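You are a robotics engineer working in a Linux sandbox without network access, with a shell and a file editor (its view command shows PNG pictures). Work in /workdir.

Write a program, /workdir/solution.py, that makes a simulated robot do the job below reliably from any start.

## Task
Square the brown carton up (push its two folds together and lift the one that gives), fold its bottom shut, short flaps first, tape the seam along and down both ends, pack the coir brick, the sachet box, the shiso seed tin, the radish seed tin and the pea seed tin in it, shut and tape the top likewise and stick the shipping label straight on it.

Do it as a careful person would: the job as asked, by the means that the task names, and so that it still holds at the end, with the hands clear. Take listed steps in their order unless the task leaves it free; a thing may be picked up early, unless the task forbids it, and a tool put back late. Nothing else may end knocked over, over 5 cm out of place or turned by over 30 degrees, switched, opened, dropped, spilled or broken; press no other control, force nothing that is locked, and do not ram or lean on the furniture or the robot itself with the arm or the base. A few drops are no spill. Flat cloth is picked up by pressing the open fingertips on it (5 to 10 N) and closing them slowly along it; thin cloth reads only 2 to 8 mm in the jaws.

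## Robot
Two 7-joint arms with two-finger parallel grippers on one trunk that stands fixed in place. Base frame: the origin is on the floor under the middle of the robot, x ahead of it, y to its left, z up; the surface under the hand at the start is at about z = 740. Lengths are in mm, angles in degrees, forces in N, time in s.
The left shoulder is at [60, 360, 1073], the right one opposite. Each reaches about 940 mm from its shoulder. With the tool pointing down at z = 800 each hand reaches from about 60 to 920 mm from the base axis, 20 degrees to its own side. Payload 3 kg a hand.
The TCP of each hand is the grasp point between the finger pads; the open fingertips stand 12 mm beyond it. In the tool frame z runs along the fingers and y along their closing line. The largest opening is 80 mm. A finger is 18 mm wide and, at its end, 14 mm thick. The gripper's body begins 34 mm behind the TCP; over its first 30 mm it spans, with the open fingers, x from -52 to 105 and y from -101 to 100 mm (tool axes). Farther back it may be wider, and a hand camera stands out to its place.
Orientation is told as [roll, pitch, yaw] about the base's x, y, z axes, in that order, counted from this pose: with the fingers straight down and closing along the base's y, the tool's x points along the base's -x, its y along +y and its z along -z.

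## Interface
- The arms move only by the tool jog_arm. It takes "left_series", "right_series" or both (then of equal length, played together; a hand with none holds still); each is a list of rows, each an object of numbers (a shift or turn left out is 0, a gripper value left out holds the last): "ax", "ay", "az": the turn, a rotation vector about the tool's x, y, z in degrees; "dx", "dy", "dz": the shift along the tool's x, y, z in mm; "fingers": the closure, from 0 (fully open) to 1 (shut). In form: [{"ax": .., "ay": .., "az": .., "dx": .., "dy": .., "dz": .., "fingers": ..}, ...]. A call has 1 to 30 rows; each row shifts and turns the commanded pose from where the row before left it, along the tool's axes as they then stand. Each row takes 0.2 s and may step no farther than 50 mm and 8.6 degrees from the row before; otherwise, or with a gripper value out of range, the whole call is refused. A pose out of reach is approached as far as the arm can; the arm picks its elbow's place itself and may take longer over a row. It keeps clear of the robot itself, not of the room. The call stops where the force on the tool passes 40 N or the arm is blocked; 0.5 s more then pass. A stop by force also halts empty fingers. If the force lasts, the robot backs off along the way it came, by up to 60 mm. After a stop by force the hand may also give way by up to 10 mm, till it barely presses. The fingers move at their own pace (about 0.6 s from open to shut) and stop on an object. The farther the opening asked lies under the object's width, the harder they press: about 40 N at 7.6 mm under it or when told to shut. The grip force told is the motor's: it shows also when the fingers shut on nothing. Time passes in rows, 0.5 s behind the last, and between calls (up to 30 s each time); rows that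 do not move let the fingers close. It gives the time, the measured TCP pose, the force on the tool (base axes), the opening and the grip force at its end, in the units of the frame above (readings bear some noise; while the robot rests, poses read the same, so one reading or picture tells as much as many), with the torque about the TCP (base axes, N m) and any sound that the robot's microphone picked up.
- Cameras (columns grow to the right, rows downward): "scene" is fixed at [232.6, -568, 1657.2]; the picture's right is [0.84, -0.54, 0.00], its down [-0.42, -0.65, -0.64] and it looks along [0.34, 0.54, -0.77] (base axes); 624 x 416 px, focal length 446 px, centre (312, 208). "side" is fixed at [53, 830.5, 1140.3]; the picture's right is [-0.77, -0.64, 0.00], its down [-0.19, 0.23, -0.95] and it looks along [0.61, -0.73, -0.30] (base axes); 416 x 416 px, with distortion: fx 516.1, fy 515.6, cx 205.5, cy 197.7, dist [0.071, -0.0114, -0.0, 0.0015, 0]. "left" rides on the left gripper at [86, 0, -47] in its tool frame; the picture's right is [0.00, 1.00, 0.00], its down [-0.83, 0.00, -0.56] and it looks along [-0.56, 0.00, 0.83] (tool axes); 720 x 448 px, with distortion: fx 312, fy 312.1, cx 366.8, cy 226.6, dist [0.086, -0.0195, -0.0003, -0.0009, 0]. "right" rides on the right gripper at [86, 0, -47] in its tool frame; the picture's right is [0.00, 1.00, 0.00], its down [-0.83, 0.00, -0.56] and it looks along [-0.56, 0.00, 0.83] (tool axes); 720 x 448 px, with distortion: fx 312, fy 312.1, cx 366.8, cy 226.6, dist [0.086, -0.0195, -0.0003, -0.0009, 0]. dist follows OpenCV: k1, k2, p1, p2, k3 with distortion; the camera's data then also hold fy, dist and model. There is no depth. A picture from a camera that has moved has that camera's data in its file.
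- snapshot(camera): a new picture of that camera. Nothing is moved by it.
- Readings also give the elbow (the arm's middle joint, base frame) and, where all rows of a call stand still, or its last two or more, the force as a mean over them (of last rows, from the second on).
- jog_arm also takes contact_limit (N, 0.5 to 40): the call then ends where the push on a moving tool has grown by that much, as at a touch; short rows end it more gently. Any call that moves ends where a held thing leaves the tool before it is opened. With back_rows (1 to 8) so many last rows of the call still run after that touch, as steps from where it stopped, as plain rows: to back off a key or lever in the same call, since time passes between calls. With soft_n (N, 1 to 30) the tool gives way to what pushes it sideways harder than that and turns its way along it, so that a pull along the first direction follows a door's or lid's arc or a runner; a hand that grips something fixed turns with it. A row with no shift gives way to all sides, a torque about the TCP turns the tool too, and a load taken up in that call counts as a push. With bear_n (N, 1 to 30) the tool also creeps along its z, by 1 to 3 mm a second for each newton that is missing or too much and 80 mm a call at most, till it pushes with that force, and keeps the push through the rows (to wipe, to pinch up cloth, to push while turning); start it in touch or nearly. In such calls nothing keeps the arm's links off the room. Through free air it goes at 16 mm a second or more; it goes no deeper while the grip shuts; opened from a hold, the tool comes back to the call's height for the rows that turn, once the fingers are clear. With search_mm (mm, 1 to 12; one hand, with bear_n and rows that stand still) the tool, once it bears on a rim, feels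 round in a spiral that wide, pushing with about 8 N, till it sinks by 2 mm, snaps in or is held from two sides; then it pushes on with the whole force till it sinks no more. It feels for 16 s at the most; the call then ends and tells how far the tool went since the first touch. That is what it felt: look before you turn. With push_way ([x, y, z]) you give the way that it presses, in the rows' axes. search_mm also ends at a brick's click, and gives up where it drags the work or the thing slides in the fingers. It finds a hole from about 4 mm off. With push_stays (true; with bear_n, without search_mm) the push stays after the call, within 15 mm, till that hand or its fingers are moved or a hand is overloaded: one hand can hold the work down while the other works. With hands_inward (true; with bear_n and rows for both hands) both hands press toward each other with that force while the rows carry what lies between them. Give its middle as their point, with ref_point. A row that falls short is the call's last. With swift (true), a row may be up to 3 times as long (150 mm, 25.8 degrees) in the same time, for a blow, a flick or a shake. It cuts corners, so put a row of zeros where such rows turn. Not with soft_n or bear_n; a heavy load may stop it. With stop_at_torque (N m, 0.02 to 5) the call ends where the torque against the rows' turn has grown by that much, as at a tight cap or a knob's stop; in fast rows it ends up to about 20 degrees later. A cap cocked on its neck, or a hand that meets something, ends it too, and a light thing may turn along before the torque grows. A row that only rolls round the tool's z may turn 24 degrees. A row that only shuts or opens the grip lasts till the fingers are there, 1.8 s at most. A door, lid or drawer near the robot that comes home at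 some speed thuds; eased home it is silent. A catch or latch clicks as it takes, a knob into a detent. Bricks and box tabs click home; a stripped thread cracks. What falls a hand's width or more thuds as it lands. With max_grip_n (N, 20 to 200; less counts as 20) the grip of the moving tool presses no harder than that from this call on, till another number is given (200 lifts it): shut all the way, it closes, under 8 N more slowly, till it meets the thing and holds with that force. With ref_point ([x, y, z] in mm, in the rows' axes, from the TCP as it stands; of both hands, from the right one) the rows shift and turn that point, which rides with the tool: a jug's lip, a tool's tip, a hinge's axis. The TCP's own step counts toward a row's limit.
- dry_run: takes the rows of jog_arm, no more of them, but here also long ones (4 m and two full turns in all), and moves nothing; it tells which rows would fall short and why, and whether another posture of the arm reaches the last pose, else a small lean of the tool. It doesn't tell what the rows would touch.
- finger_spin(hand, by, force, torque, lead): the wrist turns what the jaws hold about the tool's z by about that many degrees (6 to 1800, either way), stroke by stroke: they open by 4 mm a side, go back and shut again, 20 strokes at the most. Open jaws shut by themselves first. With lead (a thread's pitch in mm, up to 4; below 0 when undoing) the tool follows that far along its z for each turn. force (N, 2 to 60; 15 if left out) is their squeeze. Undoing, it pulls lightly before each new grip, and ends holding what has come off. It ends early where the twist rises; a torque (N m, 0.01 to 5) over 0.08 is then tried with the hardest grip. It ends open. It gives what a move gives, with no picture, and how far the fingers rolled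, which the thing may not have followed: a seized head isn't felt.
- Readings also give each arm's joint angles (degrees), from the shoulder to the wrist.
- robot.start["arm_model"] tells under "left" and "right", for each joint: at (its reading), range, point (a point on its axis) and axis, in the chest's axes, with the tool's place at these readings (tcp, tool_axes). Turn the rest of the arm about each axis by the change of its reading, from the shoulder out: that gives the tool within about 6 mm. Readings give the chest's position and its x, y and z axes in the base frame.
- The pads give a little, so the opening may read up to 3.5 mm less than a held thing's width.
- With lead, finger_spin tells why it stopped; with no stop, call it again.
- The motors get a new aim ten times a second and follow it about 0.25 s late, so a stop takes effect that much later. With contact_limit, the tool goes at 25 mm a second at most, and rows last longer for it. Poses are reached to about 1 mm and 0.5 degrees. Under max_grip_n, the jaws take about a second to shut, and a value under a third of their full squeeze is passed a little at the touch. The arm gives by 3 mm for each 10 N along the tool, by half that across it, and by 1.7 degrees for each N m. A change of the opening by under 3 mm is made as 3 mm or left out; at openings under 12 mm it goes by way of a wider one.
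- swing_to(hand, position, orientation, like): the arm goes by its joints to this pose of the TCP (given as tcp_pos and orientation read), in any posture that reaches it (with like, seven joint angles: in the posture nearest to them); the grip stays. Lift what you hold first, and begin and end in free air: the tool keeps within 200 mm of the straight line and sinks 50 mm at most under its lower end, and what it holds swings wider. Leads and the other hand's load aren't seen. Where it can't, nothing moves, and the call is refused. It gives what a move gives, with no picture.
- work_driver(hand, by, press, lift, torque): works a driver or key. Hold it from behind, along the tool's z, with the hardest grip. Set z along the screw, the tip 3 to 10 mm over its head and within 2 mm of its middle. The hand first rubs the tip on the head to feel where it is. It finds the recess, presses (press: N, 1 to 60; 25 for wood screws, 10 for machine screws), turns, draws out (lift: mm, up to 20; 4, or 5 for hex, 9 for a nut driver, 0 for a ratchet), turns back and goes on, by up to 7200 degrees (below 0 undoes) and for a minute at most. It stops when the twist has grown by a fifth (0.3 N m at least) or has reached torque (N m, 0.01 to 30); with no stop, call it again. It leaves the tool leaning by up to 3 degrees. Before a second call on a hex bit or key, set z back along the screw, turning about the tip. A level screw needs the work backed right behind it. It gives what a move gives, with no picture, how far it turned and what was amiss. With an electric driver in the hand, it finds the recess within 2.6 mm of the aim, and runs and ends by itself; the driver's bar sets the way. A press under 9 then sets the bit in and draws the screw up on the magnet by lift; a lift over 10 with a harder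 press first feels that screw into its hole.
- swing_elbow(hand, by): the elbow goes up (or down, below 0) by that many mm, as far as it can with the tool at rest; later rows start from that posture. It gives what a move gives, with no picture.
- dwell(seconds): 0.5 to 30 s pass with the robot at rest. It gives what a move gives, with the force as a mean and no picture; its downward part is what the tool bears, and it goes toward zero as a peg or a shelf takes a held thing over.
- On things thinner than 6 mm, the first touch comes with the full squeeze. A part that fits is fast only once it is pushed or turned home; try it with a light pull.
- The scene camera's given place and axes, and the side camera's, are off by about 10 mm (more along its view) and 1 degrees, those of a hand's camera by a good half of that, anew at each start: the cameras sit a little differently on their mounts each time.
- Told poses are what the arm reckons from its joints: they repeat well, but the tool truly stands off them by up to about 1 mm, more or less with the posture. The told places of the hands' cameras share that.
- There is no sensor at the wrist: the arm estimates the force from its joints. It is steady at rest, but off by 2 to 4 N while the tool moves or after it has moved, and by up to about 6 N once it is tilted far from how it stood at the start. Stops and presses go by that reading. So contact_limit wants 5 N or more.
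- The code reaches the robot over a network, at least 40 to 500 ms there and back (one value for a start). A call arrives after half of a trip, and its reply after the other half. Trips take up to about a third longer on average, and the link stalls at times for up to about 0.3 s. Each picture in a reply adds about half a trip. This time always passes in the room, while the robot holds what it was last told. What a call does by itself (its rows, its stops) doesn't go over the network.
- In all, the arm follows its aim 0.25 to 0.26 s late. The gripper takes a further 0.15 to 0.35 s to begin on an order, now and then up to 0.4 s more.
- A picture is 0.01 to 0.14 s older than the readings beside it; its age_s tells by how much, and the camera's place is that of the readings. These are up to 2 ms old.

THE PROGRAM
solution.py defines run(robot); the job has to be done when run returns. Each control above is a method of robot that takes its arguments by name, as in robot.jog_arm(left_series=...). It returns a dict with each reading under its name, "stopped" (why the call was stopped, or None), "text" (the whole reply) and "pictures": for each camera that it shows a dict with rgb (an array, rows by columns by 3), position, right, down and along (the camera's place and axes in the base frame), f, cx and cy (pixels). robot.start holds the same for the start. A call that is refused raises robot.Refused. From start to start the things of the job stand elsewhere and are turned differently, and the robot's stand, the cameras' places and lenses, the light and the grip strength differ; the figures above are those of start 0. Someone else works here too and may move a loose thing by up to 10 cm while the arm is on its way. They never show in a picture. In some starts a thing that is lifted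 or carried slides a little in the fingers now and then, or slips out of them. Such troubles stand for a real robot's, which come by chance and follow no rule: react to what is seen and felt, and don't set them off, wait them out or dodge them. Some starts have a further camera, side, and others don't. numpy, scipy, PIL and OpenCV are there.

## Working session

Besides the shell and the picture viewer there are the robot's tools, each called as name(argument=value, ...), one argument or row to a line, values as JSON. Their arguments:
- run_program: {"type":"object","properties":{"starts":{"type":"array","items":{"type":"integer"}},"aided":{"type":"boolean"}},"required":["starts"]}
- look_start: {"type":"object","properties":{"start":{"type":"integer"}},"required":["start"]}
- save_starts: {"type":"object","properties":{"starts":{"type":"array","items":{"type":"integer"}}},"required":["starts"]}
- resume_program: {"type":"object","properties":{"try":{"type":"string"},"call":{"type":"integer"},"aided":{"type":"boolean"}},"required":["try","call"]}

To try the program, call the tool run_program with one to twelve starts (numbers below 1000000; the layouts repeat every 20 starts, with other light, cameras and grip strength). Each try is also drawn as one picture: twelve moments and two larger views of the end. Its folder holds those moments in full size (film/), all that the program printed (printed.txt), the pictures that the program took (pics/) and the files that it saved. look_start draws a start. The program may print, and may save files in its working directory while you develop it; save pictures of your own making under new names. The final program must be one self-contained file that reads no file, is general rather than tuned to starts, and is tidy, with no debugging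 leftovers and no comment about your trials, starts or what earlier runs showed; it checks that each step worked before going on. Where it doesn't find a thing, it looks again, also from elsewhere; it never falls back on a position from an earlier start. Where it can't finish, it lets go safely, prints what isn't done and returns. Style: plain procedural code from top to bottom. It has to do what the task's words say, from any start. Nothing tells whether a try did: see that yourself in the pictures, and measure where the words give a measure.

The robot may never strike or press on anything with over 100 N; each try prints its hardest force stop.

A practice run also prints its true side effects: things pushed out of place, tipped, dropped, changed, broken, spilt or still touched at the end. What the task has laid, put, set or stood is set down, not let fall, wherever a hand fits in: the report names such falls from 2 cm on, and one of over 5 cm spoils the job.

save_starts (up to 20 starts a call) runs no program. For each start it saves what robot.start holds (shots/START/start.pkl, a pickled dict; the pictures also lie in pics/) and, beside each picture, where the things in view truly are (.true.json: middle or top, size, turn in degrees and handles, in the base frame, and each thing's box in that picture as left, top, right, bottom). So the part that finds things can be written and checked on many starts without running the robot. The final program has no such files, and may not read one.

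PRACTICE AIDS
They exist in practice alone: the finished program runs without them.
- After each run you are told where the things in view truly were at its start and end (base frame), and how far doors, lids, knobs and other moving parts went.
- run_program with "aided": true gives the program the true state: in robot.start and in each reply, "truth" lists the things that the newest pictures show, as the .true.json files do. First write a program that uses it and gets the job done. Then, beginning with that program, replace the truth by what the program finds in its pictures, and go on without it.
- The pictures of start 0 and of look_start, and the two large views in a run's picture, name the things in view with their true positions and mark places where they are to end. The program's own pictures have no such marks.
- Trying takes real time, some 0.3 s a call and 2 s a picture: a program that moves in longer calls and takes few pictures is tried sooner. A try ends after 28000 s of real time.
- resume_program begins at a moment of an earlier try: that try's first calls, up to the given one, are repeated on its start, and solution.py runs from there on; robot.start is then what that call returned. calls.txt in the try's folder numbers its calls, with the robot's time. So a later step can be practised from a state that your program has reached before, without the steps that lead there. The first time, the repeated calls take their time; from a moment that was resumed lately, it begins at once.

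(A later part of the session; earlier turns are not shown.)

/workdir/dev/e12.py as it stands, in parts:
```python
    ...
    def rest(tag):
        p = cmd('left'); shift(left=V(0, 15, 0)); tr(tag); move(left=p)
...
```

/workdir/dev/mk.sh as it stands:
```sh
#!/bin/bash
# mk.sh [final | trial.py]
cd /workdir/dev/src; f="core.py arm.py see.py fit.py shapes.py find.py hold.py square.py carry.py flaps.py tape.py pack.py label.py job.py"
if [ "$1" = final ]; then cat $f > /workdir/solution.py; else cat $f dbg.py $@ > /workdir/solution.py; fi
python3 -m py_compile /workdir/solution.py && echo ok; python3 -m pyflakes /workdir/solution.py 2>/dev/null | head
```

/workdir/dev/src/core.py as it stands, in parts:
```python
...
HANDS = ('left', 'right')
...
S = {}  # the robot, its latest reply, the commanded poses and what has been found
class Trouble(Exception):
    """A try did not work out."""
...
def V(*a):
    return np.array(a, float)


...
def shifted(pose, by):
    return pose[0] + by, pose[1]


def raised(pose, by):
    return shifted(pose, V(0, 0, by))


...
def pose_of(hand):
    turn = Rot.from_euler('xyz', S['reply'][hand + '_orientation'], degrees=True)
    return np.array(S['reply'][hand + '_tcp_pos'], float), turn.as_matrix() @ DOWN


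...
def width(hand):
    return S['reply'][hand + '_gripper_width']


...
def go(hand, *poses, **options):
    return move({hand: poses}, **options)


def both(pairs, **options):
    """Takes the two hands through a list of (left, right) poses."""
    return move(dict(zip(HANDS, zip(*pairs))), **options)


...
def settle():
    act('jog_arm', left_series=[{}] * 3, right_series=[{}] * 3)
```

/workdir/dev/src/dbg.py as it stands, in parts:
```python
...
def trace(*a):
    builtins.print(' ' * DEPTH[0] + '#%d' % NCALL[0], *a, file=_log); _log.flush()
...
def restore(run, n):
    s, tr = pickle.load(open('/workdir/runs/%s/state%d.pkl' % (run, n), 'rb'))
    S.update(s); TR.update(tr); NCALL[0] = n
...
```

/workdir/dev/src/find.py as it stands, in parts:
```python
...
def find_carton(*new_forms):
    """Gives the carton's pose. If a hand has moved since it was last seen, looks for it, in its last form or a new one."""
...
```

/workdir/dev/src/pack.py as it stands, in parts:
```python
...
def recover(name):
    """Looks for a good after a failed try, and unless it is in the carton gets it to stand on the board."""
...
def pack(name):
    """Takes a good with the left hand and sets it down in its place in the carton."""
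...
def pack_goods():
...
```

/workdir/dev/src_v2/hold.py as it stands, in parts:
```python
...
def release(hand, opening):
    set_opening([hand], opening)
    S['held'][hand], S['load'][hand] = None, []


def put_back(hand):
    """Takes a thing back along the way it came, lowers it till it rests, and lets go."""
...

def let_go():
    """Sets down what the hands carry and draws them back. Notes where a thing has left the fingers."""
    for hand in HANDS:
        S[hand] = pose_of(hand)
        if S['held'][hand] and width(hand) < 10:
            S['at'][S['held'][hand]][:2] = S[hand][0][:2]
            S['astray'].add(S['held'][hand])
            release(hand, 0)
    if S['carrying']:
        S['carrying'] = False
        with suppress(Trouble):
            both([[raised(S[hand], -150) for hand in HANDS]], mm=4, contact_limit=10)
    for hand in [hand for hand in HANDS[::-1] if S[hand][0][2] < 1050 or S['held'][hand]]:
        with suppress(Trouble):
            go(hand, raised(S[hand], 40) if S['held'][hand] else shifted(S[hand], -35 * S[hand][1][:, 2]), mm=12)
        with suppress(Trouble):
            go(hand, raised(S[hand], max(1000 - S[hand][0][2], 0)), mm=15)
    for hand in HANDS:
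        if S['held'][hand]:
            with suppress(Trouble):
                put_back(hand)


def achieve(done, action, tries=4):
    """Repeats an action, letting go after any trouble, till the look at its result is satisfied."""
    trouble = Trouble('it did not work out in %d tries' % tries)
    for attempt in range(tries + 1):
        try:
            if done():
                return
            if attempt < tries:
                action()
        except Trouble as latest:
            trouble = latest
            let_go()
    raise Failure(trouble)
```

```bash
cd /workdir/dev; python3 - <<'EOF'
s = open('src/hold.py').read()
a, b = s.index('def let_go():'), s.index('def achieve(')
s = s[:a] + '''def still_holds(hand):
    """Whether a hand holds what it took, once its fingers have come to rest. If that has left them, notes where."""
    name = S['held'][hand]
    if name:
        settle()
        if width(hand) > 10:
            return True
        S['at'][name][:2] = S[hand][0][:2]
        S['astray'].add(name)
        release(hand, 0)
    return False


def draw_back(hand):
    away = V(0, 0, 40) if still_holds(hand) else -35 * S[hand][1][:, 2]
    if S['held'][hand] or S[hand][0][2] < 1050:
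        with suppress(Trouble):
            go(hand, shifted(S[hand], away), mm=12)
        with suppress(Trouble):
            go(hand, raised(S[hand], max(1000 - S[hand][0][2], 0)), mm=15)


def let_go():
    """Sets down what the hands carry and draws them back."""
    S.update({hand: pose_of(hand) for hand in HANDS})
    if S['carrying']:
        S['carrying'] = False
        with suppress(Trouble):
            both([[raised(S[hand], -150) for hand in HANDS]], mm=4, contact_limit=10)
    for hand in HANDS[::-1]:
        draw_back(hand)
    for hand in HANDS * 2:
        try:
            if still_holds(hand):
                put_back(hand)
        except Trouble:
            draw_back(hand)


''' + s[b:]
open('src/hold.py', 'w').write(s)
EOF
cat > src/t1.py <<'EOF'
def trial():
    restore("140_start705", 689); S['seen at'] = None; S['upturned'] = {}
    let_go()
    trace(S['held'], S['astray'], S['left'][0])
    achieve(lambda: 'radish seed tin' in S['packed'], lambda: (recover('radish seed tin'), pack('radish seed tin')))
    find_carton()
    name = 'pea seed tin'
    _follow = follow
    def bad(hand, way, **k):
        _follow(hand, way[:1], **k); raise Trouble('test')
    globals()['follow'] = bad
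    try: pack(name)
    except Trouble: let_go()
    trace(S['held'], S['astray'], S['left'][0])
    globals()['follow'] = _follow
    pack_goods()
EOF
./mk.sh t1.py
```

```text
ok
```

resume_program(
  try="140_start705",
  call=689,
  aided=true,
)

```text
start 705: the program ran to its end; ended at 1460 s after 126 calls; force stops 0; side effects: none; picture: runs/141_start705/film.png
truly, at the start (base frame, mm): brown carton middle [425.0, 116.0, 742.0], turned -59.0 degrees; coir brick middle [422.0, 396.0, 763.0], turned 77.0 degrees; brown carton inside top [387.0, 93.0, 818.0], turned -59.0 degrees; sachet box middle [557.0, 358.0, 761.0], turned 70.0 degrees; shiso seed tin middle [604.0, 443.0, 766.0], turned 66.0 degrees; radish seed tin middle [515.0, 468.0, 766.0], turned 76.0 degrees; pea seed tin middle [427.0, 492.0, 766.0], turned 86.0 degrees; shipping label middle [483.0, -409.0, 815.0], turned -91.0 degrees; brown carton back top flap middle [579.0, 34.0, 751.0], turned to 0.0 degrees (shut 90.0, open 0.0); picking board middle [502.0, 421.0, 743.0], turned 74.0 degrees; brown carton back wall middle [503.0, -12.0, 751.0], turned to 178.0 degrees (shut 90.0, open 0.0); brown carton back bottom flap middle [427.0, -58.0, 751.0], turned to 0.0 degrees (shut 90.0, open 0.0); brown carton front top flap middle [501.0, 162.0, 742.0], turned to 0.0 degrees (shut 90.0, open 0.0); brown carton left top flap middle [480.0, 190.0, 748.0], turned to 0.0 degrees (shut 90.0, open 0.0); brown carton left wall middle [407.0, 146.0, 748.0], turned to 2.0 degrees (shut 90.0, open 0.0); red tape gun middle [498.0, -236.0, 769.0], turned 11.0 degrees
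truly, at the end (base frame, mm): brown carton middle [438.0, 6.0, 792.0], turned 132.0 degrees; coir brick middle [460.0, 60.0, 763.0], turned 132.0 degrees; brown carton inside top [495.0, 57.0, 748.0], turned 132.0 degrees; sachet box middle [491.0, 13.0, 761.0], turned 133.0 degrees; shiso seed tin middle [544.0, 74.0, 766.0], turned 11.0 degrees; radish seed tin middle [465.0, 26.0, 798.0], turned 52.0 degrees; pea seed tin middle [502.0, 66.0, 803.0], turned 87.0 degrees; shipping label middle [483.0, -409.0, 815.0], turned -91.0 degrees; brown carton back top flap middle [576.0, 135.0, 858.0], turned to -66.4 degrees (shut 90.0, open 0.0); brown carton front top flap middle [412.0, -18.0, 857.0], turned to -67.8 degrees (shut 90.0, open 0.0); brown carton back wall middle [550.0, 111.0, 792.0], turned to 91.4 degrees (shut 90.0, open 0.0); brown carton left top flap middle [594.0, -51.0, 850.0], turned to -72.8 degrees (shut 90.0, open 0.0); brown carton right top flap middle [394.0, 168.0, 850.0], turned to -72.9 degrees (shut 90.0, open 0.0); brown carton right wall middle [419.0, 142.0, 792.0], turned to 88.6 degrees (shut 90.0, open 0.0); brown carton left wall middle [569.0, -25.0, 792.0], turned to 88.6 degrees (shut 90.0, open 0.0); brown carton back bottom flap middle [521.0, 86.0, 742.0], turned to 90.0 degrees (shut 90.0, open 0.0)
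truly, parts that move: brown carton back top flap turns from 90 (shut) to 0 (open) degrees: 0 at the start, -116 to 1.5 on the way, -66.4 at the end; brown carton back wall turns from 90 (shut) to 0 (open) degrees: 178 at the start, 45 to 178 on the way, 91.4 at the end; brown carton back bottom flap turns from 90 (shut) to 0 (open) degrees: 0 at the start, -89.1 to 90.3 on the way, 90 at the end; brown carton front top flap turns from 90 (shut) to 0 (open) degrees: 0 at the start, -118.2 to 1.8 on the way, -67.8 at the end; brown carton left top flap turns from 90 (shut) to 0 (open) degrees: 0 at the start, -126.3 to 0 on the way, -72.8 at the end; brown carton left wall turns from 90 (shut) to 0 (open) degrees: 2 at the start, 2 to 135 on the way, 88.6 at the end; brown carton left bottom flap turns from 90 (shut) to 0 (open) degrees: 0 at the start, 0 to 147.7 on the way, 89.7 at the end; brown carton front bottom flap turns from 90 (shut) to 0 (open) degrees: 0 at the start, -88.2 to 90.3 on the way, 90.1 at the end
```

```bash
cd /workdir; cat runs/141_start705/log.txt | cut -c1-250; cat dev/src/carry.py dev/src/square.py dev/src/flaps.py
```

```text
#689 let_go t=1248
#693 {'left': None, 'right': None} {'coir brick', 'radish seed tin', 'sachet box', 'shiso seed tin'} [ 511.1  356.1 1000. ]
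#693 recover radish seed tin t=1255
 #699 carton upright [495.1  58.8 -47.7  -0.8 -66.2 -67.7 -73.  -72.3] true [438.0, 6.0, 792.0] 132.0/90 baT=-66 frT=-68 leT=-73 riT=-73
 #702 in carton False [('coir', [25.0, 25.0, 763.0], 5), ('sach', [-31.0, 34.0, 762.0], 7), ('shis', [-22.0, -46.0, 766.0], 6)]
 #717 stray upright [505.4 346.2   1.5] q 1.87 true {'centre': [504.0, 345.0, 766.0], 'yaw': 54.0, 'tilt': 0} local [-205.8  200.9    0. ]
#717 pack radish seed tin t=1296
 #727 carton upright [494.9  58.8 -47.7  -0.7 -66.1 -67.5 -73.1 -72.5] true [438.0, 6.0, 792.0] 132.0/90 baT=-66 frT=-68 leT=-73 riT=-73
 #732 found radish seed tin q 1.11 [504.7 346.5   2.3] err [0.7 1.5 0. ]
 #737 close look red q 1.11 [ 0.5  0.3 -0.6]
 #751 in carton True [('coir', [25.0, 25.0, 763.0], 5), ('sach', [-31.0, 34.0, 762.0], 7), ('shis', [-22.0, -46.0, 766.0], 6), ('radi', [-4.0, 44.0, 798.0], 5)]
#758 carton upright [495.   58.8 -47.7  -0.8 -66.1 -67.6 -73.1 -72.6] true [438.0, 6.0, 792.0] 132.0/90 baT=-66 frT=-68 leT=-73 riT=-73
#758 pack pea seed tin t=1364
 #763 found pea seed tin q 1.11 [427.3 493.5  -2. ] err [0.3 1.5 0. ]
 #768 close look green q 1.11 [ 0.2  0.4 -2.2]
 #773 TROUBLE test [('pack', 1725), ('bad', 2022)] L [429.5 495.7 930.6] [ 0.4 -1.4 -0.7] R [ 474.9 -171.2 1075. ] [-2.3  2.  -1.7]
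#774 let_go t=1391
#782 {'left': None, 'right': None} {'coir brick', 'radish seed tin', 'sachet box', 'shiso seed tin'} [429.5 495.7 930.6]
#782 pack pea seed tin t=1406
 #789 carton upright [494.9  58.5 -47.6  -0.8 -66.4 -67.7 -72.9 -71.8] true [438.0, 6.0, 792.0] 132.0/90 baT=-66 frT=-68 leT=-73 riT=-73
 #796 found pea seed tin q 1.11 [426.4 492.5  -3. ] err [0.4 1.5 0. ]
 #801 close look green q 1.11 [0.3 0.1 1. ]
 #809 ["stopped in row 13 (left hand): the force on the tool changed by as much as was asked; the commanded pose now lies on the row's line, as far along as the tool go"]
 #815 in carton True [('coir', [25.0, 24.0, 763.0], 5), ('sach', [-31.0, 34.0, 761.0], 7), ('shis', [-22.0, -46.0, 766.0], 6), ('radi', [-3.0, 44.0, 798.0], 5), ('pea ', [1.0, -10.0, 803.0], 9)]
#815 END t=1460 cpu 11


# ---------------------------------------------------------------- moving the carton between both hands

WORKING, LABELLING = -50, 30  # the carton's headings while it is folded, packed and taped, and while it is labelled


def clamp(centre, heading, roll, gap, tilt):
    """Both hands' poses round a place, their fingertips gap mm off the long walls. At roll 0 the cameras are underneath."""
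    pair = []
    for side in (1, -1):
        R = Rz(heading) @ Ry(roll) @ frame(V(0, -side * cosd(tilt), -sind(tilt)), V(0, 0, -1))
        pair.append(place(R, V(0, 0, 12), centre + Rz(heading) @ V(0, side * (HALF_WIDTH + gap + 9 * abs(sind(tilt))), 0)))
    return pair


def clamp_way(stations, tilt):
    """Clamp poses in short steps through a list of (centre, heading, roll, gap)."""
    way = []
    for a, b in zip(stations, stations[1:]):
        count = int(max(np.linalg.norm(b[0] - a[0]) / 20, abs(b[1] - a[1]) / 5, abs(b[2] - a[2]) / 5, abs(b[3] - a[3]) / 3, 1))
        way += [clamp(*(u + (v - u) * (k + 1) / count for u, v in zip(a, b)), tilt) for k in range(count)]
    return way


def clear_of(station, up, by, tilt):
    centre, heading, roll, gap = station
    return clamp(centre + V(0, 0, up), heading, roll, gap + by, tilt)


def carry(stations, tilt=0, slack=0):
    """Takes the carton between the fingertips of both hands and carries it through a list of (grip centre, heading, roll).

    The hands are slack mm farther apart at the first station."""
    stations = [(*station, -2.5 + slack * (k == 0)) for k, station in enumerate(stations)]
    first, last, way = stations[0], stations[-1], clamp_way(stations, tilt)
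    before = [clear_of(first, 120, 90, tilt), clear_of(first, 0, 40, tilt), clear_of(first, 0, 0, tilt)]
    after = [clear_of(last, 0, 12, tilt), clear_of(last, 70, 40, tilt), clear_of(last, 1000 - last[0][2], 90, tilt)]
    ready_both(before + way[::3] + after)
    make_sure_of_carton()
    both(before[1:2], opening=64)
    both(before[2:], mm=4)
    settle()
    S['carrying'] = True
    both(way[:-1], mm=20, deg=5)
    both(way[-1:], mm=3)
    S['carrying'] = False
    both(after[:1], mm=5)
    both(after[1:])


def stand_bottom_up():
    """Straightens the tube, whose bottom faces the robot, and tips it on to its top flaps at the work spot."""
    tube, heading, slope = find_carton(), S['heading'], np.tan(np.radians(S['skew']))
    leaning, straight = (within(tube, flat(V(0, y, 900), 0))[0] for y in (0, -160 * slope))
    end = S['spot'] + V(46.5, 0, 0)
    carry([(leaning, heading, 90), (straight, heading, 90), (straight + V(0, 0, 60), heading, 90), (end + V(-15, 0, 955), 0, 135),
           (end + V(0, 0, 900), 0, 180), (end + V(0, 0, 875), 0, 180), (end + V(0, 0, 865), 0, 180)], slack=39 * abs(slope) + 2)
    S.update(centre=S['spot'], heading=0, skew=0)


def stand_on_end():
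    """Tips the carton from its top flaps on to an end wall."""
    set_carton(0)
    grip, heading, spot = within(find_carton(), flat(V(-46, 0, 892), 0))[0], S['heading'], S['spot']
    carry([(grip, heading, 0), (grip + V(0, 0, 70), heading, 10), (spot + V(-15, 10, 980), 0, 45), (spot + V(10, 20, 945), 0, 80),
           (spot + V(15, 20, 912), 0, 90), (spot + V(15, 20, 900), 0, 90)])
    S.update(centre=spot + V(-40, 20, 0), heading=0)


def stand_upright():
    """Tips the carton from its end wall on to its taped bottom."""
    grip, heading, spot = within(find_carton(), flat(V(-8, 0, 900), 0))[0], S['heading'], S['spot']
    carry([(grip, heading, 90), (grip + V(6, 0, 35), heading, 100), (spot + V(0, 10, 935), 0, 135), (spot + V(35, 0, 880), 0, 165),
           (spot + V(46, 0, 850), 0, 176), (spot + V(46, 0, 837), 0, 180), (spot + V(46, 0, 825), 0, 180)], tilt=-12)
    S.update(centre=spot, heading=0)


def swivel(heading, ends=0):
    """Slides the carton to the work spot and turns it to a heading, between the sides of both hands' fingers.

    They guide its long walls, or its ends if the hands are turned on it by 90 degrees either way; squeezed, it would creep out."""
    find_carton()
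    stiff = S['form'] == 'upright' or S['flaps'][SHORT].min() > 55
    gap = (HALF_LENGTH - HALF_WIDTH) * bool(ends) + 1.5 * stiff
    tilt, depth = (55, 14) if S['flaps'][LONG].min() < 20 else (78, 28)
    height = V(0, 0, S['top'] - depth)
    first, last = (S['centre'] + height, S['heading'] + ends, 0, gap), (S['spot'] + height, heading + ends, 0, gap)
    way = clamp_way([first, last], tilt)
    before = [clear_of(first, 110, 42, tilt - 8), clear_of(first, 0, 19, tilt), clear_of(first, 0, 0, tilt)]
    after = [clear_of(last, 0, 19, tilt), clear_of(last, 110, 42, tilt - 8)]
    ready_both(before + way[::3] + after)
    make_sure_of_carton()
    both(before[1:2], opening=56 if ends else 80, mm=20)
    both(before[2:], mm=4)
    both(way, mm=15, deg=5)
    both(after[:1], mm=5)
    both(after[1:])
    S.update(centre=S['spot'], heading=nearest(heading, -5, 180))


def errors(heading):
    """How far the carton is from the work spot, lengthwise and crosswise, and from a heading."""
    find_carton()
    return abs(Rz(-S['heading']) @ (S['centre'] - S['spot']) + V(0, 0, S['heading'] - heading))


def set_carton(heading):
    """Brings the carton to the work spot and a heading. Fingers slip along its walls, so it is pushed lengthwise by its ends."""
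    tolerance = V(14, 14, 4) if heading == WORKING else V(40, 30, 4)

    def shift():
        lengthwise, _, turn = errors(WORKING)
        if lengthwise < tolerance[0]:
            swivel(heading)
        else:
            swivel(WORKING, ends=90 * (turn < 15))

    achieve(lambda: (errors(heading) < tolerance).all(), shift)


def turn_carton_round():
    """Turns the shut carton end for end."""
    achieve(lambda: errors(WORKING + 90)[2] < 10, lambda: swivel(WORKING + 90))
    swivel(WORKING + 180, ends=-90)


# ---------------------------------------------------------------- squaring the carton

def on_folds(sheet, long_slope, short_slope, crease_y, crease_z, squeeze):
    """Both hands' poses with a finger's side on each fold, the two lower walls sloping up from the crease between them."""
    angle = long_slope + short_slope
    gap = 3 * sind(angle / 2) - 1 - squeeze
    overlap = np.interp(angle, [45, 90], [7, 16])
    left = V(0, crease_y + 220 * cosd(long_slope) + gap, crease_z + 220 * sind(long_slope))
    right = V(0, crease_y - 150 * cosd(short_slope) - gap, crease_z + 150 * sind(short_slope))
    leans = min(np.interp(angle, [20, 70], [0, 12]), 41 - short_slope), max(-3, long_slope - 41)
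    return [within(sheet, place(Rx(lean) @ Rz(-90 * side) @ DOWN, V(-9, 0, 12 - overlap), fold))
            for lean, side, fold in zip(leans, (1, -1), (left, right))]


def opened_by(sheet, angle):
    long_slope = np.interp(angle, [2, 12, 25, 45, 135], [2, 11, 20, 30, 85])
    return on_folds(sheet, long_slope, angle - long_slope, np.interp(angle, [20, 60], [-35, 90]), np.interp(angle, [12, 25], [9, 16]),
                    np.interp(angle, [6, 12, 20, 30, 45], [8, 6, 4, 3, 2]))


def on_sheet(sheet, up):
    return [within(sheet, place(Rx(5 * side) @ Rz(-90 * side) @ DOWN, V(0, 0, 12), V(0, 105 * side, up))) for side in (1, -1)]


def gap_to_board(at):
    """The mm that the flat carton's left fold, and the fingers beside it, keep from the picking board."""
    fold, fingers = block(range(-125, 126, 5), (185,), (0,)), block((-38, -31, -24, 24, 31, 38), (210,), (0,))
    return off_board(at + np.vstack([fold, fingers])).min()


def squaring_place():
    """The place for the flat carton that leaves room for a hand beside the gun, and the most for one beside the board."""
    y, feeder = within(lying_at(S['at']['tape gun']), flat(ROLL, 0))[0][1] + 272, S['at']['label'][0]
    places = [V(x, y, TABLE) for x in np.clip(np.arange(feeder - 110, feeder + 16, 3), 425, 620)]
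    return max(places, key=lambda at: min(gap_to_board(at), 12) - 0.02 * abs(at[0] - S['spot'][0]))


def lies_straight():
    sheet, goal = find_carton(), squaring_place()
    return abs(sheet[0][1] - goal[1]) < 5 and abs(sheet[0][0] - goal[0]) < np.clip(gap_to_board(goal), 6, 25) and abs(S['heading']) < 3


def lay_sheet_straight():
    """Slides the flat carton to the squaring place under the fingertips of both hands. Its fold eases the board out of the way."""
    sheet, goal = raised(find_carton(), TABLE), flat(squaring_place(), 0)
    beyond = shifted(goal, V(0, 30 * (gap_to_board(goal[0]) < -2), 0))
    way = [on_sheet(between(sheet, beyond, t), 7.5) for t in fractions(sheet, beyond, 15, 3)] + [on_sheet(goal, 7.5)]
    ready_both([on_sheet(sheet, 200), on_sheet(sheet, 7)] + way[::3])
    make_sure_of_carton()
    both([on_sheet(sheet, 22)], opening=48)
    both([on_sheet(sheet, 7.5)], mm=2)
    both(way, mm=8)
    both([on_sheet(goal, 30), on_sheet(goal, 200)], mm=25)
    S.update(centre=goal[0] * V(1, 1, 0), heading=0)


def square_up():
    """Pushes the two folds together, lifts the one that gives and opens the carton past square, so that it stays a tube."""
    achieve(lies_straight, lay_sheet_straight)
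    sheet = raised(find_carton(), TABLE)
    beside = [on_folds(sheet, 0.5, 0.5, -35, up, -7) for up in (200, 60, 22, 8.5)]
    opening = [opened_by(sheet, angle) for angle in [3, 4.5, 6, 8, 10, 12, 14.5, 17, 20, 23, 26, *range(30, 131, 5)]]
    easing = [on_folds(sheet, 82, 48 - 26 * t, 90, 16 - 4 * t, 2) for t in np.linspace(0, 1, 7)[1:]]
    ready_both(beside[::3] + opening[::5] + easing[1::2])
    make_sure_of_carton()
    both(beside[1:3], opening=48)
    both(beside[3:], mm=2.5)
    both([on_folds(sheet, 0.5, 0.5, -35, 8.5, 8)], mm=3)
    both(opening, mm=8)
    act('dwell', seconds=3)
    both(easing, mm=8)
    left = sheet[1] @ V(0, 1, 0)
    both([(S['left'], shifted(S['right'], -25 * left))], mm=2)
    both([(shifted(S['left'], 55 * left), S['right'])], mm=5)
    both([(shifted(S['left'], 60 * left + V(0, 0, 60)), shifted(S['right'], -100 * left + V(0, 0, 230)))])
    S.update(centre=S['centre'] + 45 * left, skew=15)


# ---------------------------------------------------------------- flaps

LONG, SHORT = slice(0, 2), slice(2, 4)  # a flap's angle is 0 where it stands straight up and 90 where it is shut


def flaps(pair):
    find_carton()
    return S['flaps'][pair]


def on_flaps(pair, angle, reach, lean, face=1, off=(0, 0)):
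    """Both hands' poses with a fingertip on each flap of a pair, reach mm from its hinge, or off that outward and upward.

    The fingers are on the flaps' outer faces, or with face -1 on their inner ones. The hands lean and their cameras face outward."""
    poses, up = [], V(0, 0, 1)
    half, drop = (112, 5.75) if pair is SHORT else (77, 1.75)
    for side in (1, -1):
        out = side * (V(-1, 0, 0) if pair is SHORT else V(0, 1, 0))
        hinge = (half + off[0]) * out + (S['top'] - drop + off[1]) * up
        R = frame(-out * sind(lean) - up * cosd(lean), out)
        along, normal = up * cosd(angle) - out * sind(angle), face * (out * cosd(angle) + up * sind(angle))
        if face == 1 and angle < -lean:
            pose = place(R, V(-10.75, 0, reach - 63), hinge + 75 * along)
        else:
            pose = place(R, V(0, 0, 12), hinge + reach * along + (1.75 + 9 * abs(R[:, 0] @ normal)) * normal)
        poses.append(within(flat(S['centre'], S['heading']), pose))
    return poses


def work_flaps(before, stroke, after):
    ready_both(before + stroke[::3] + after)
    make_sure_of_carton()
    both(before[1:], opening=0, mm=15)
    both(stroke, mm=8)
    act('dwell', seconds=3)
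    both(after, mm=15)


def splay_flaps(pair, to):
    """Bends two flaps outward from inside. They spring back by two fifths of the way."""
    work_flaps([on_flaps(pair, 0, reach, 12, -1, (-8, 0)) for reach in (105, 60)],
               [on_flaps(pair, angle, 60, np.interp(angle, [-40, 0], [0, 12]), -1) for angle in np.arange(0, to - 1, -7.5)],
               [on_flaps(pair, to * share, 60, 0, -1) for share in (0.85, 0.7, 0.5)] + [on_flaps(pair, -60, 60, 0, -1, (10, 80))])
    S['flaps'][pair] = 0.56 * to


def raise_flaps(pair, to):
    """Bends two splayed flaps up and inward."""
    start, lean = min(flaps(pair).min() - 2, -30), 30 * (pair is LONG)
    stroke = [on_flaps(pair, angle, np.interp(angle, [-75, -30, 30, 90], [50, 60, 60, 42]), np.interp(angle, [-50, 60], [0, lean]))
              for angle in np.arange(to, start, -7.5)[::-1]]
    easing = [on_flaps(pair, to * share, 55, lean * 5 / 6) for share in (0.75, 0.4)]
    work_flaps([on_flaps(pair, start, 50, 0, 1, off) for off in ((20, 70), (14, 0))], stroke,
               easing + [on_flaps(pair, to * 0.3, 60, lean * 2 / 3, 1, (25, 90))])
    S['flaps'][pair] = 0.65 * to - 17


def fold_short_flaps():
    """Folds the short flaps far into the carton, so that they spring back no farther than level."""
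    start = min(flaps(SHORT).min(), 0)
    stroke = [on_flaps(SHORT, angle, np.interp(angle, [30, 90, 150], [60, 44, 35]), 14)
              for angle in np.arange(155, start - 1, -7.75)[::-1]]
    work_flaps([on_flaps(SHORT, start, 60, 14, 1, off) for off in ((12, 50), (12, 0))], stroke,
               stroke[-2:-12:-3] + [on_flaps(SHORT, 70, 50, 14, 1, (10, 90))])
    S['flaps'][SHORT] = 88


def fold_shut():
    """Folds the short flaps in, then the long ones over them."""
    achieve(lambda: flaps(SHORT).min() > 55, fold_short_flaps)
    achieve(lambda: flaps(LONG).min() > 28, lambda: raise_flaps(LONG, 90 if S['form'] == 'bottom up' else 95))


def fold_bottom():
    set_carton(WORKING)
    achieve(lambda: flaps(LONG).max() < -35, lambda: splay_flaps(LONG, -90))
    fold_shut()


def open_top():
    set_carton(WORKING)
    achieve(lambda: flaps(LONG).max() < -55, lambda: splay_flaps(LONG, -120))
    achieve(lambda: flaps(SHORT).max() < -58, lambda: splay_flaps(SHORT, -127.5))


def fold_top():
    achieve(lambda: flaps(SHORT).min() > -30, lambda: raise_flaps(SHORT, 8))
    fold_shut()
```

```bash
cd /workdir/dev; ./mk.sh; python3 lint.py
```

```text
ok
unused global restore
unused in _q {'n'}
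unused in _found {'n', 'r', 'hand'}
unused in _packed {'n', 'name', 'view'}
{'dead ends': 2, 'chest': 1, 'bottom up': 1, 'upright': 2, 'flat': 1, 'label': 1}
undefined set()
2012 lines; longest 311 ; over 140: 12
```

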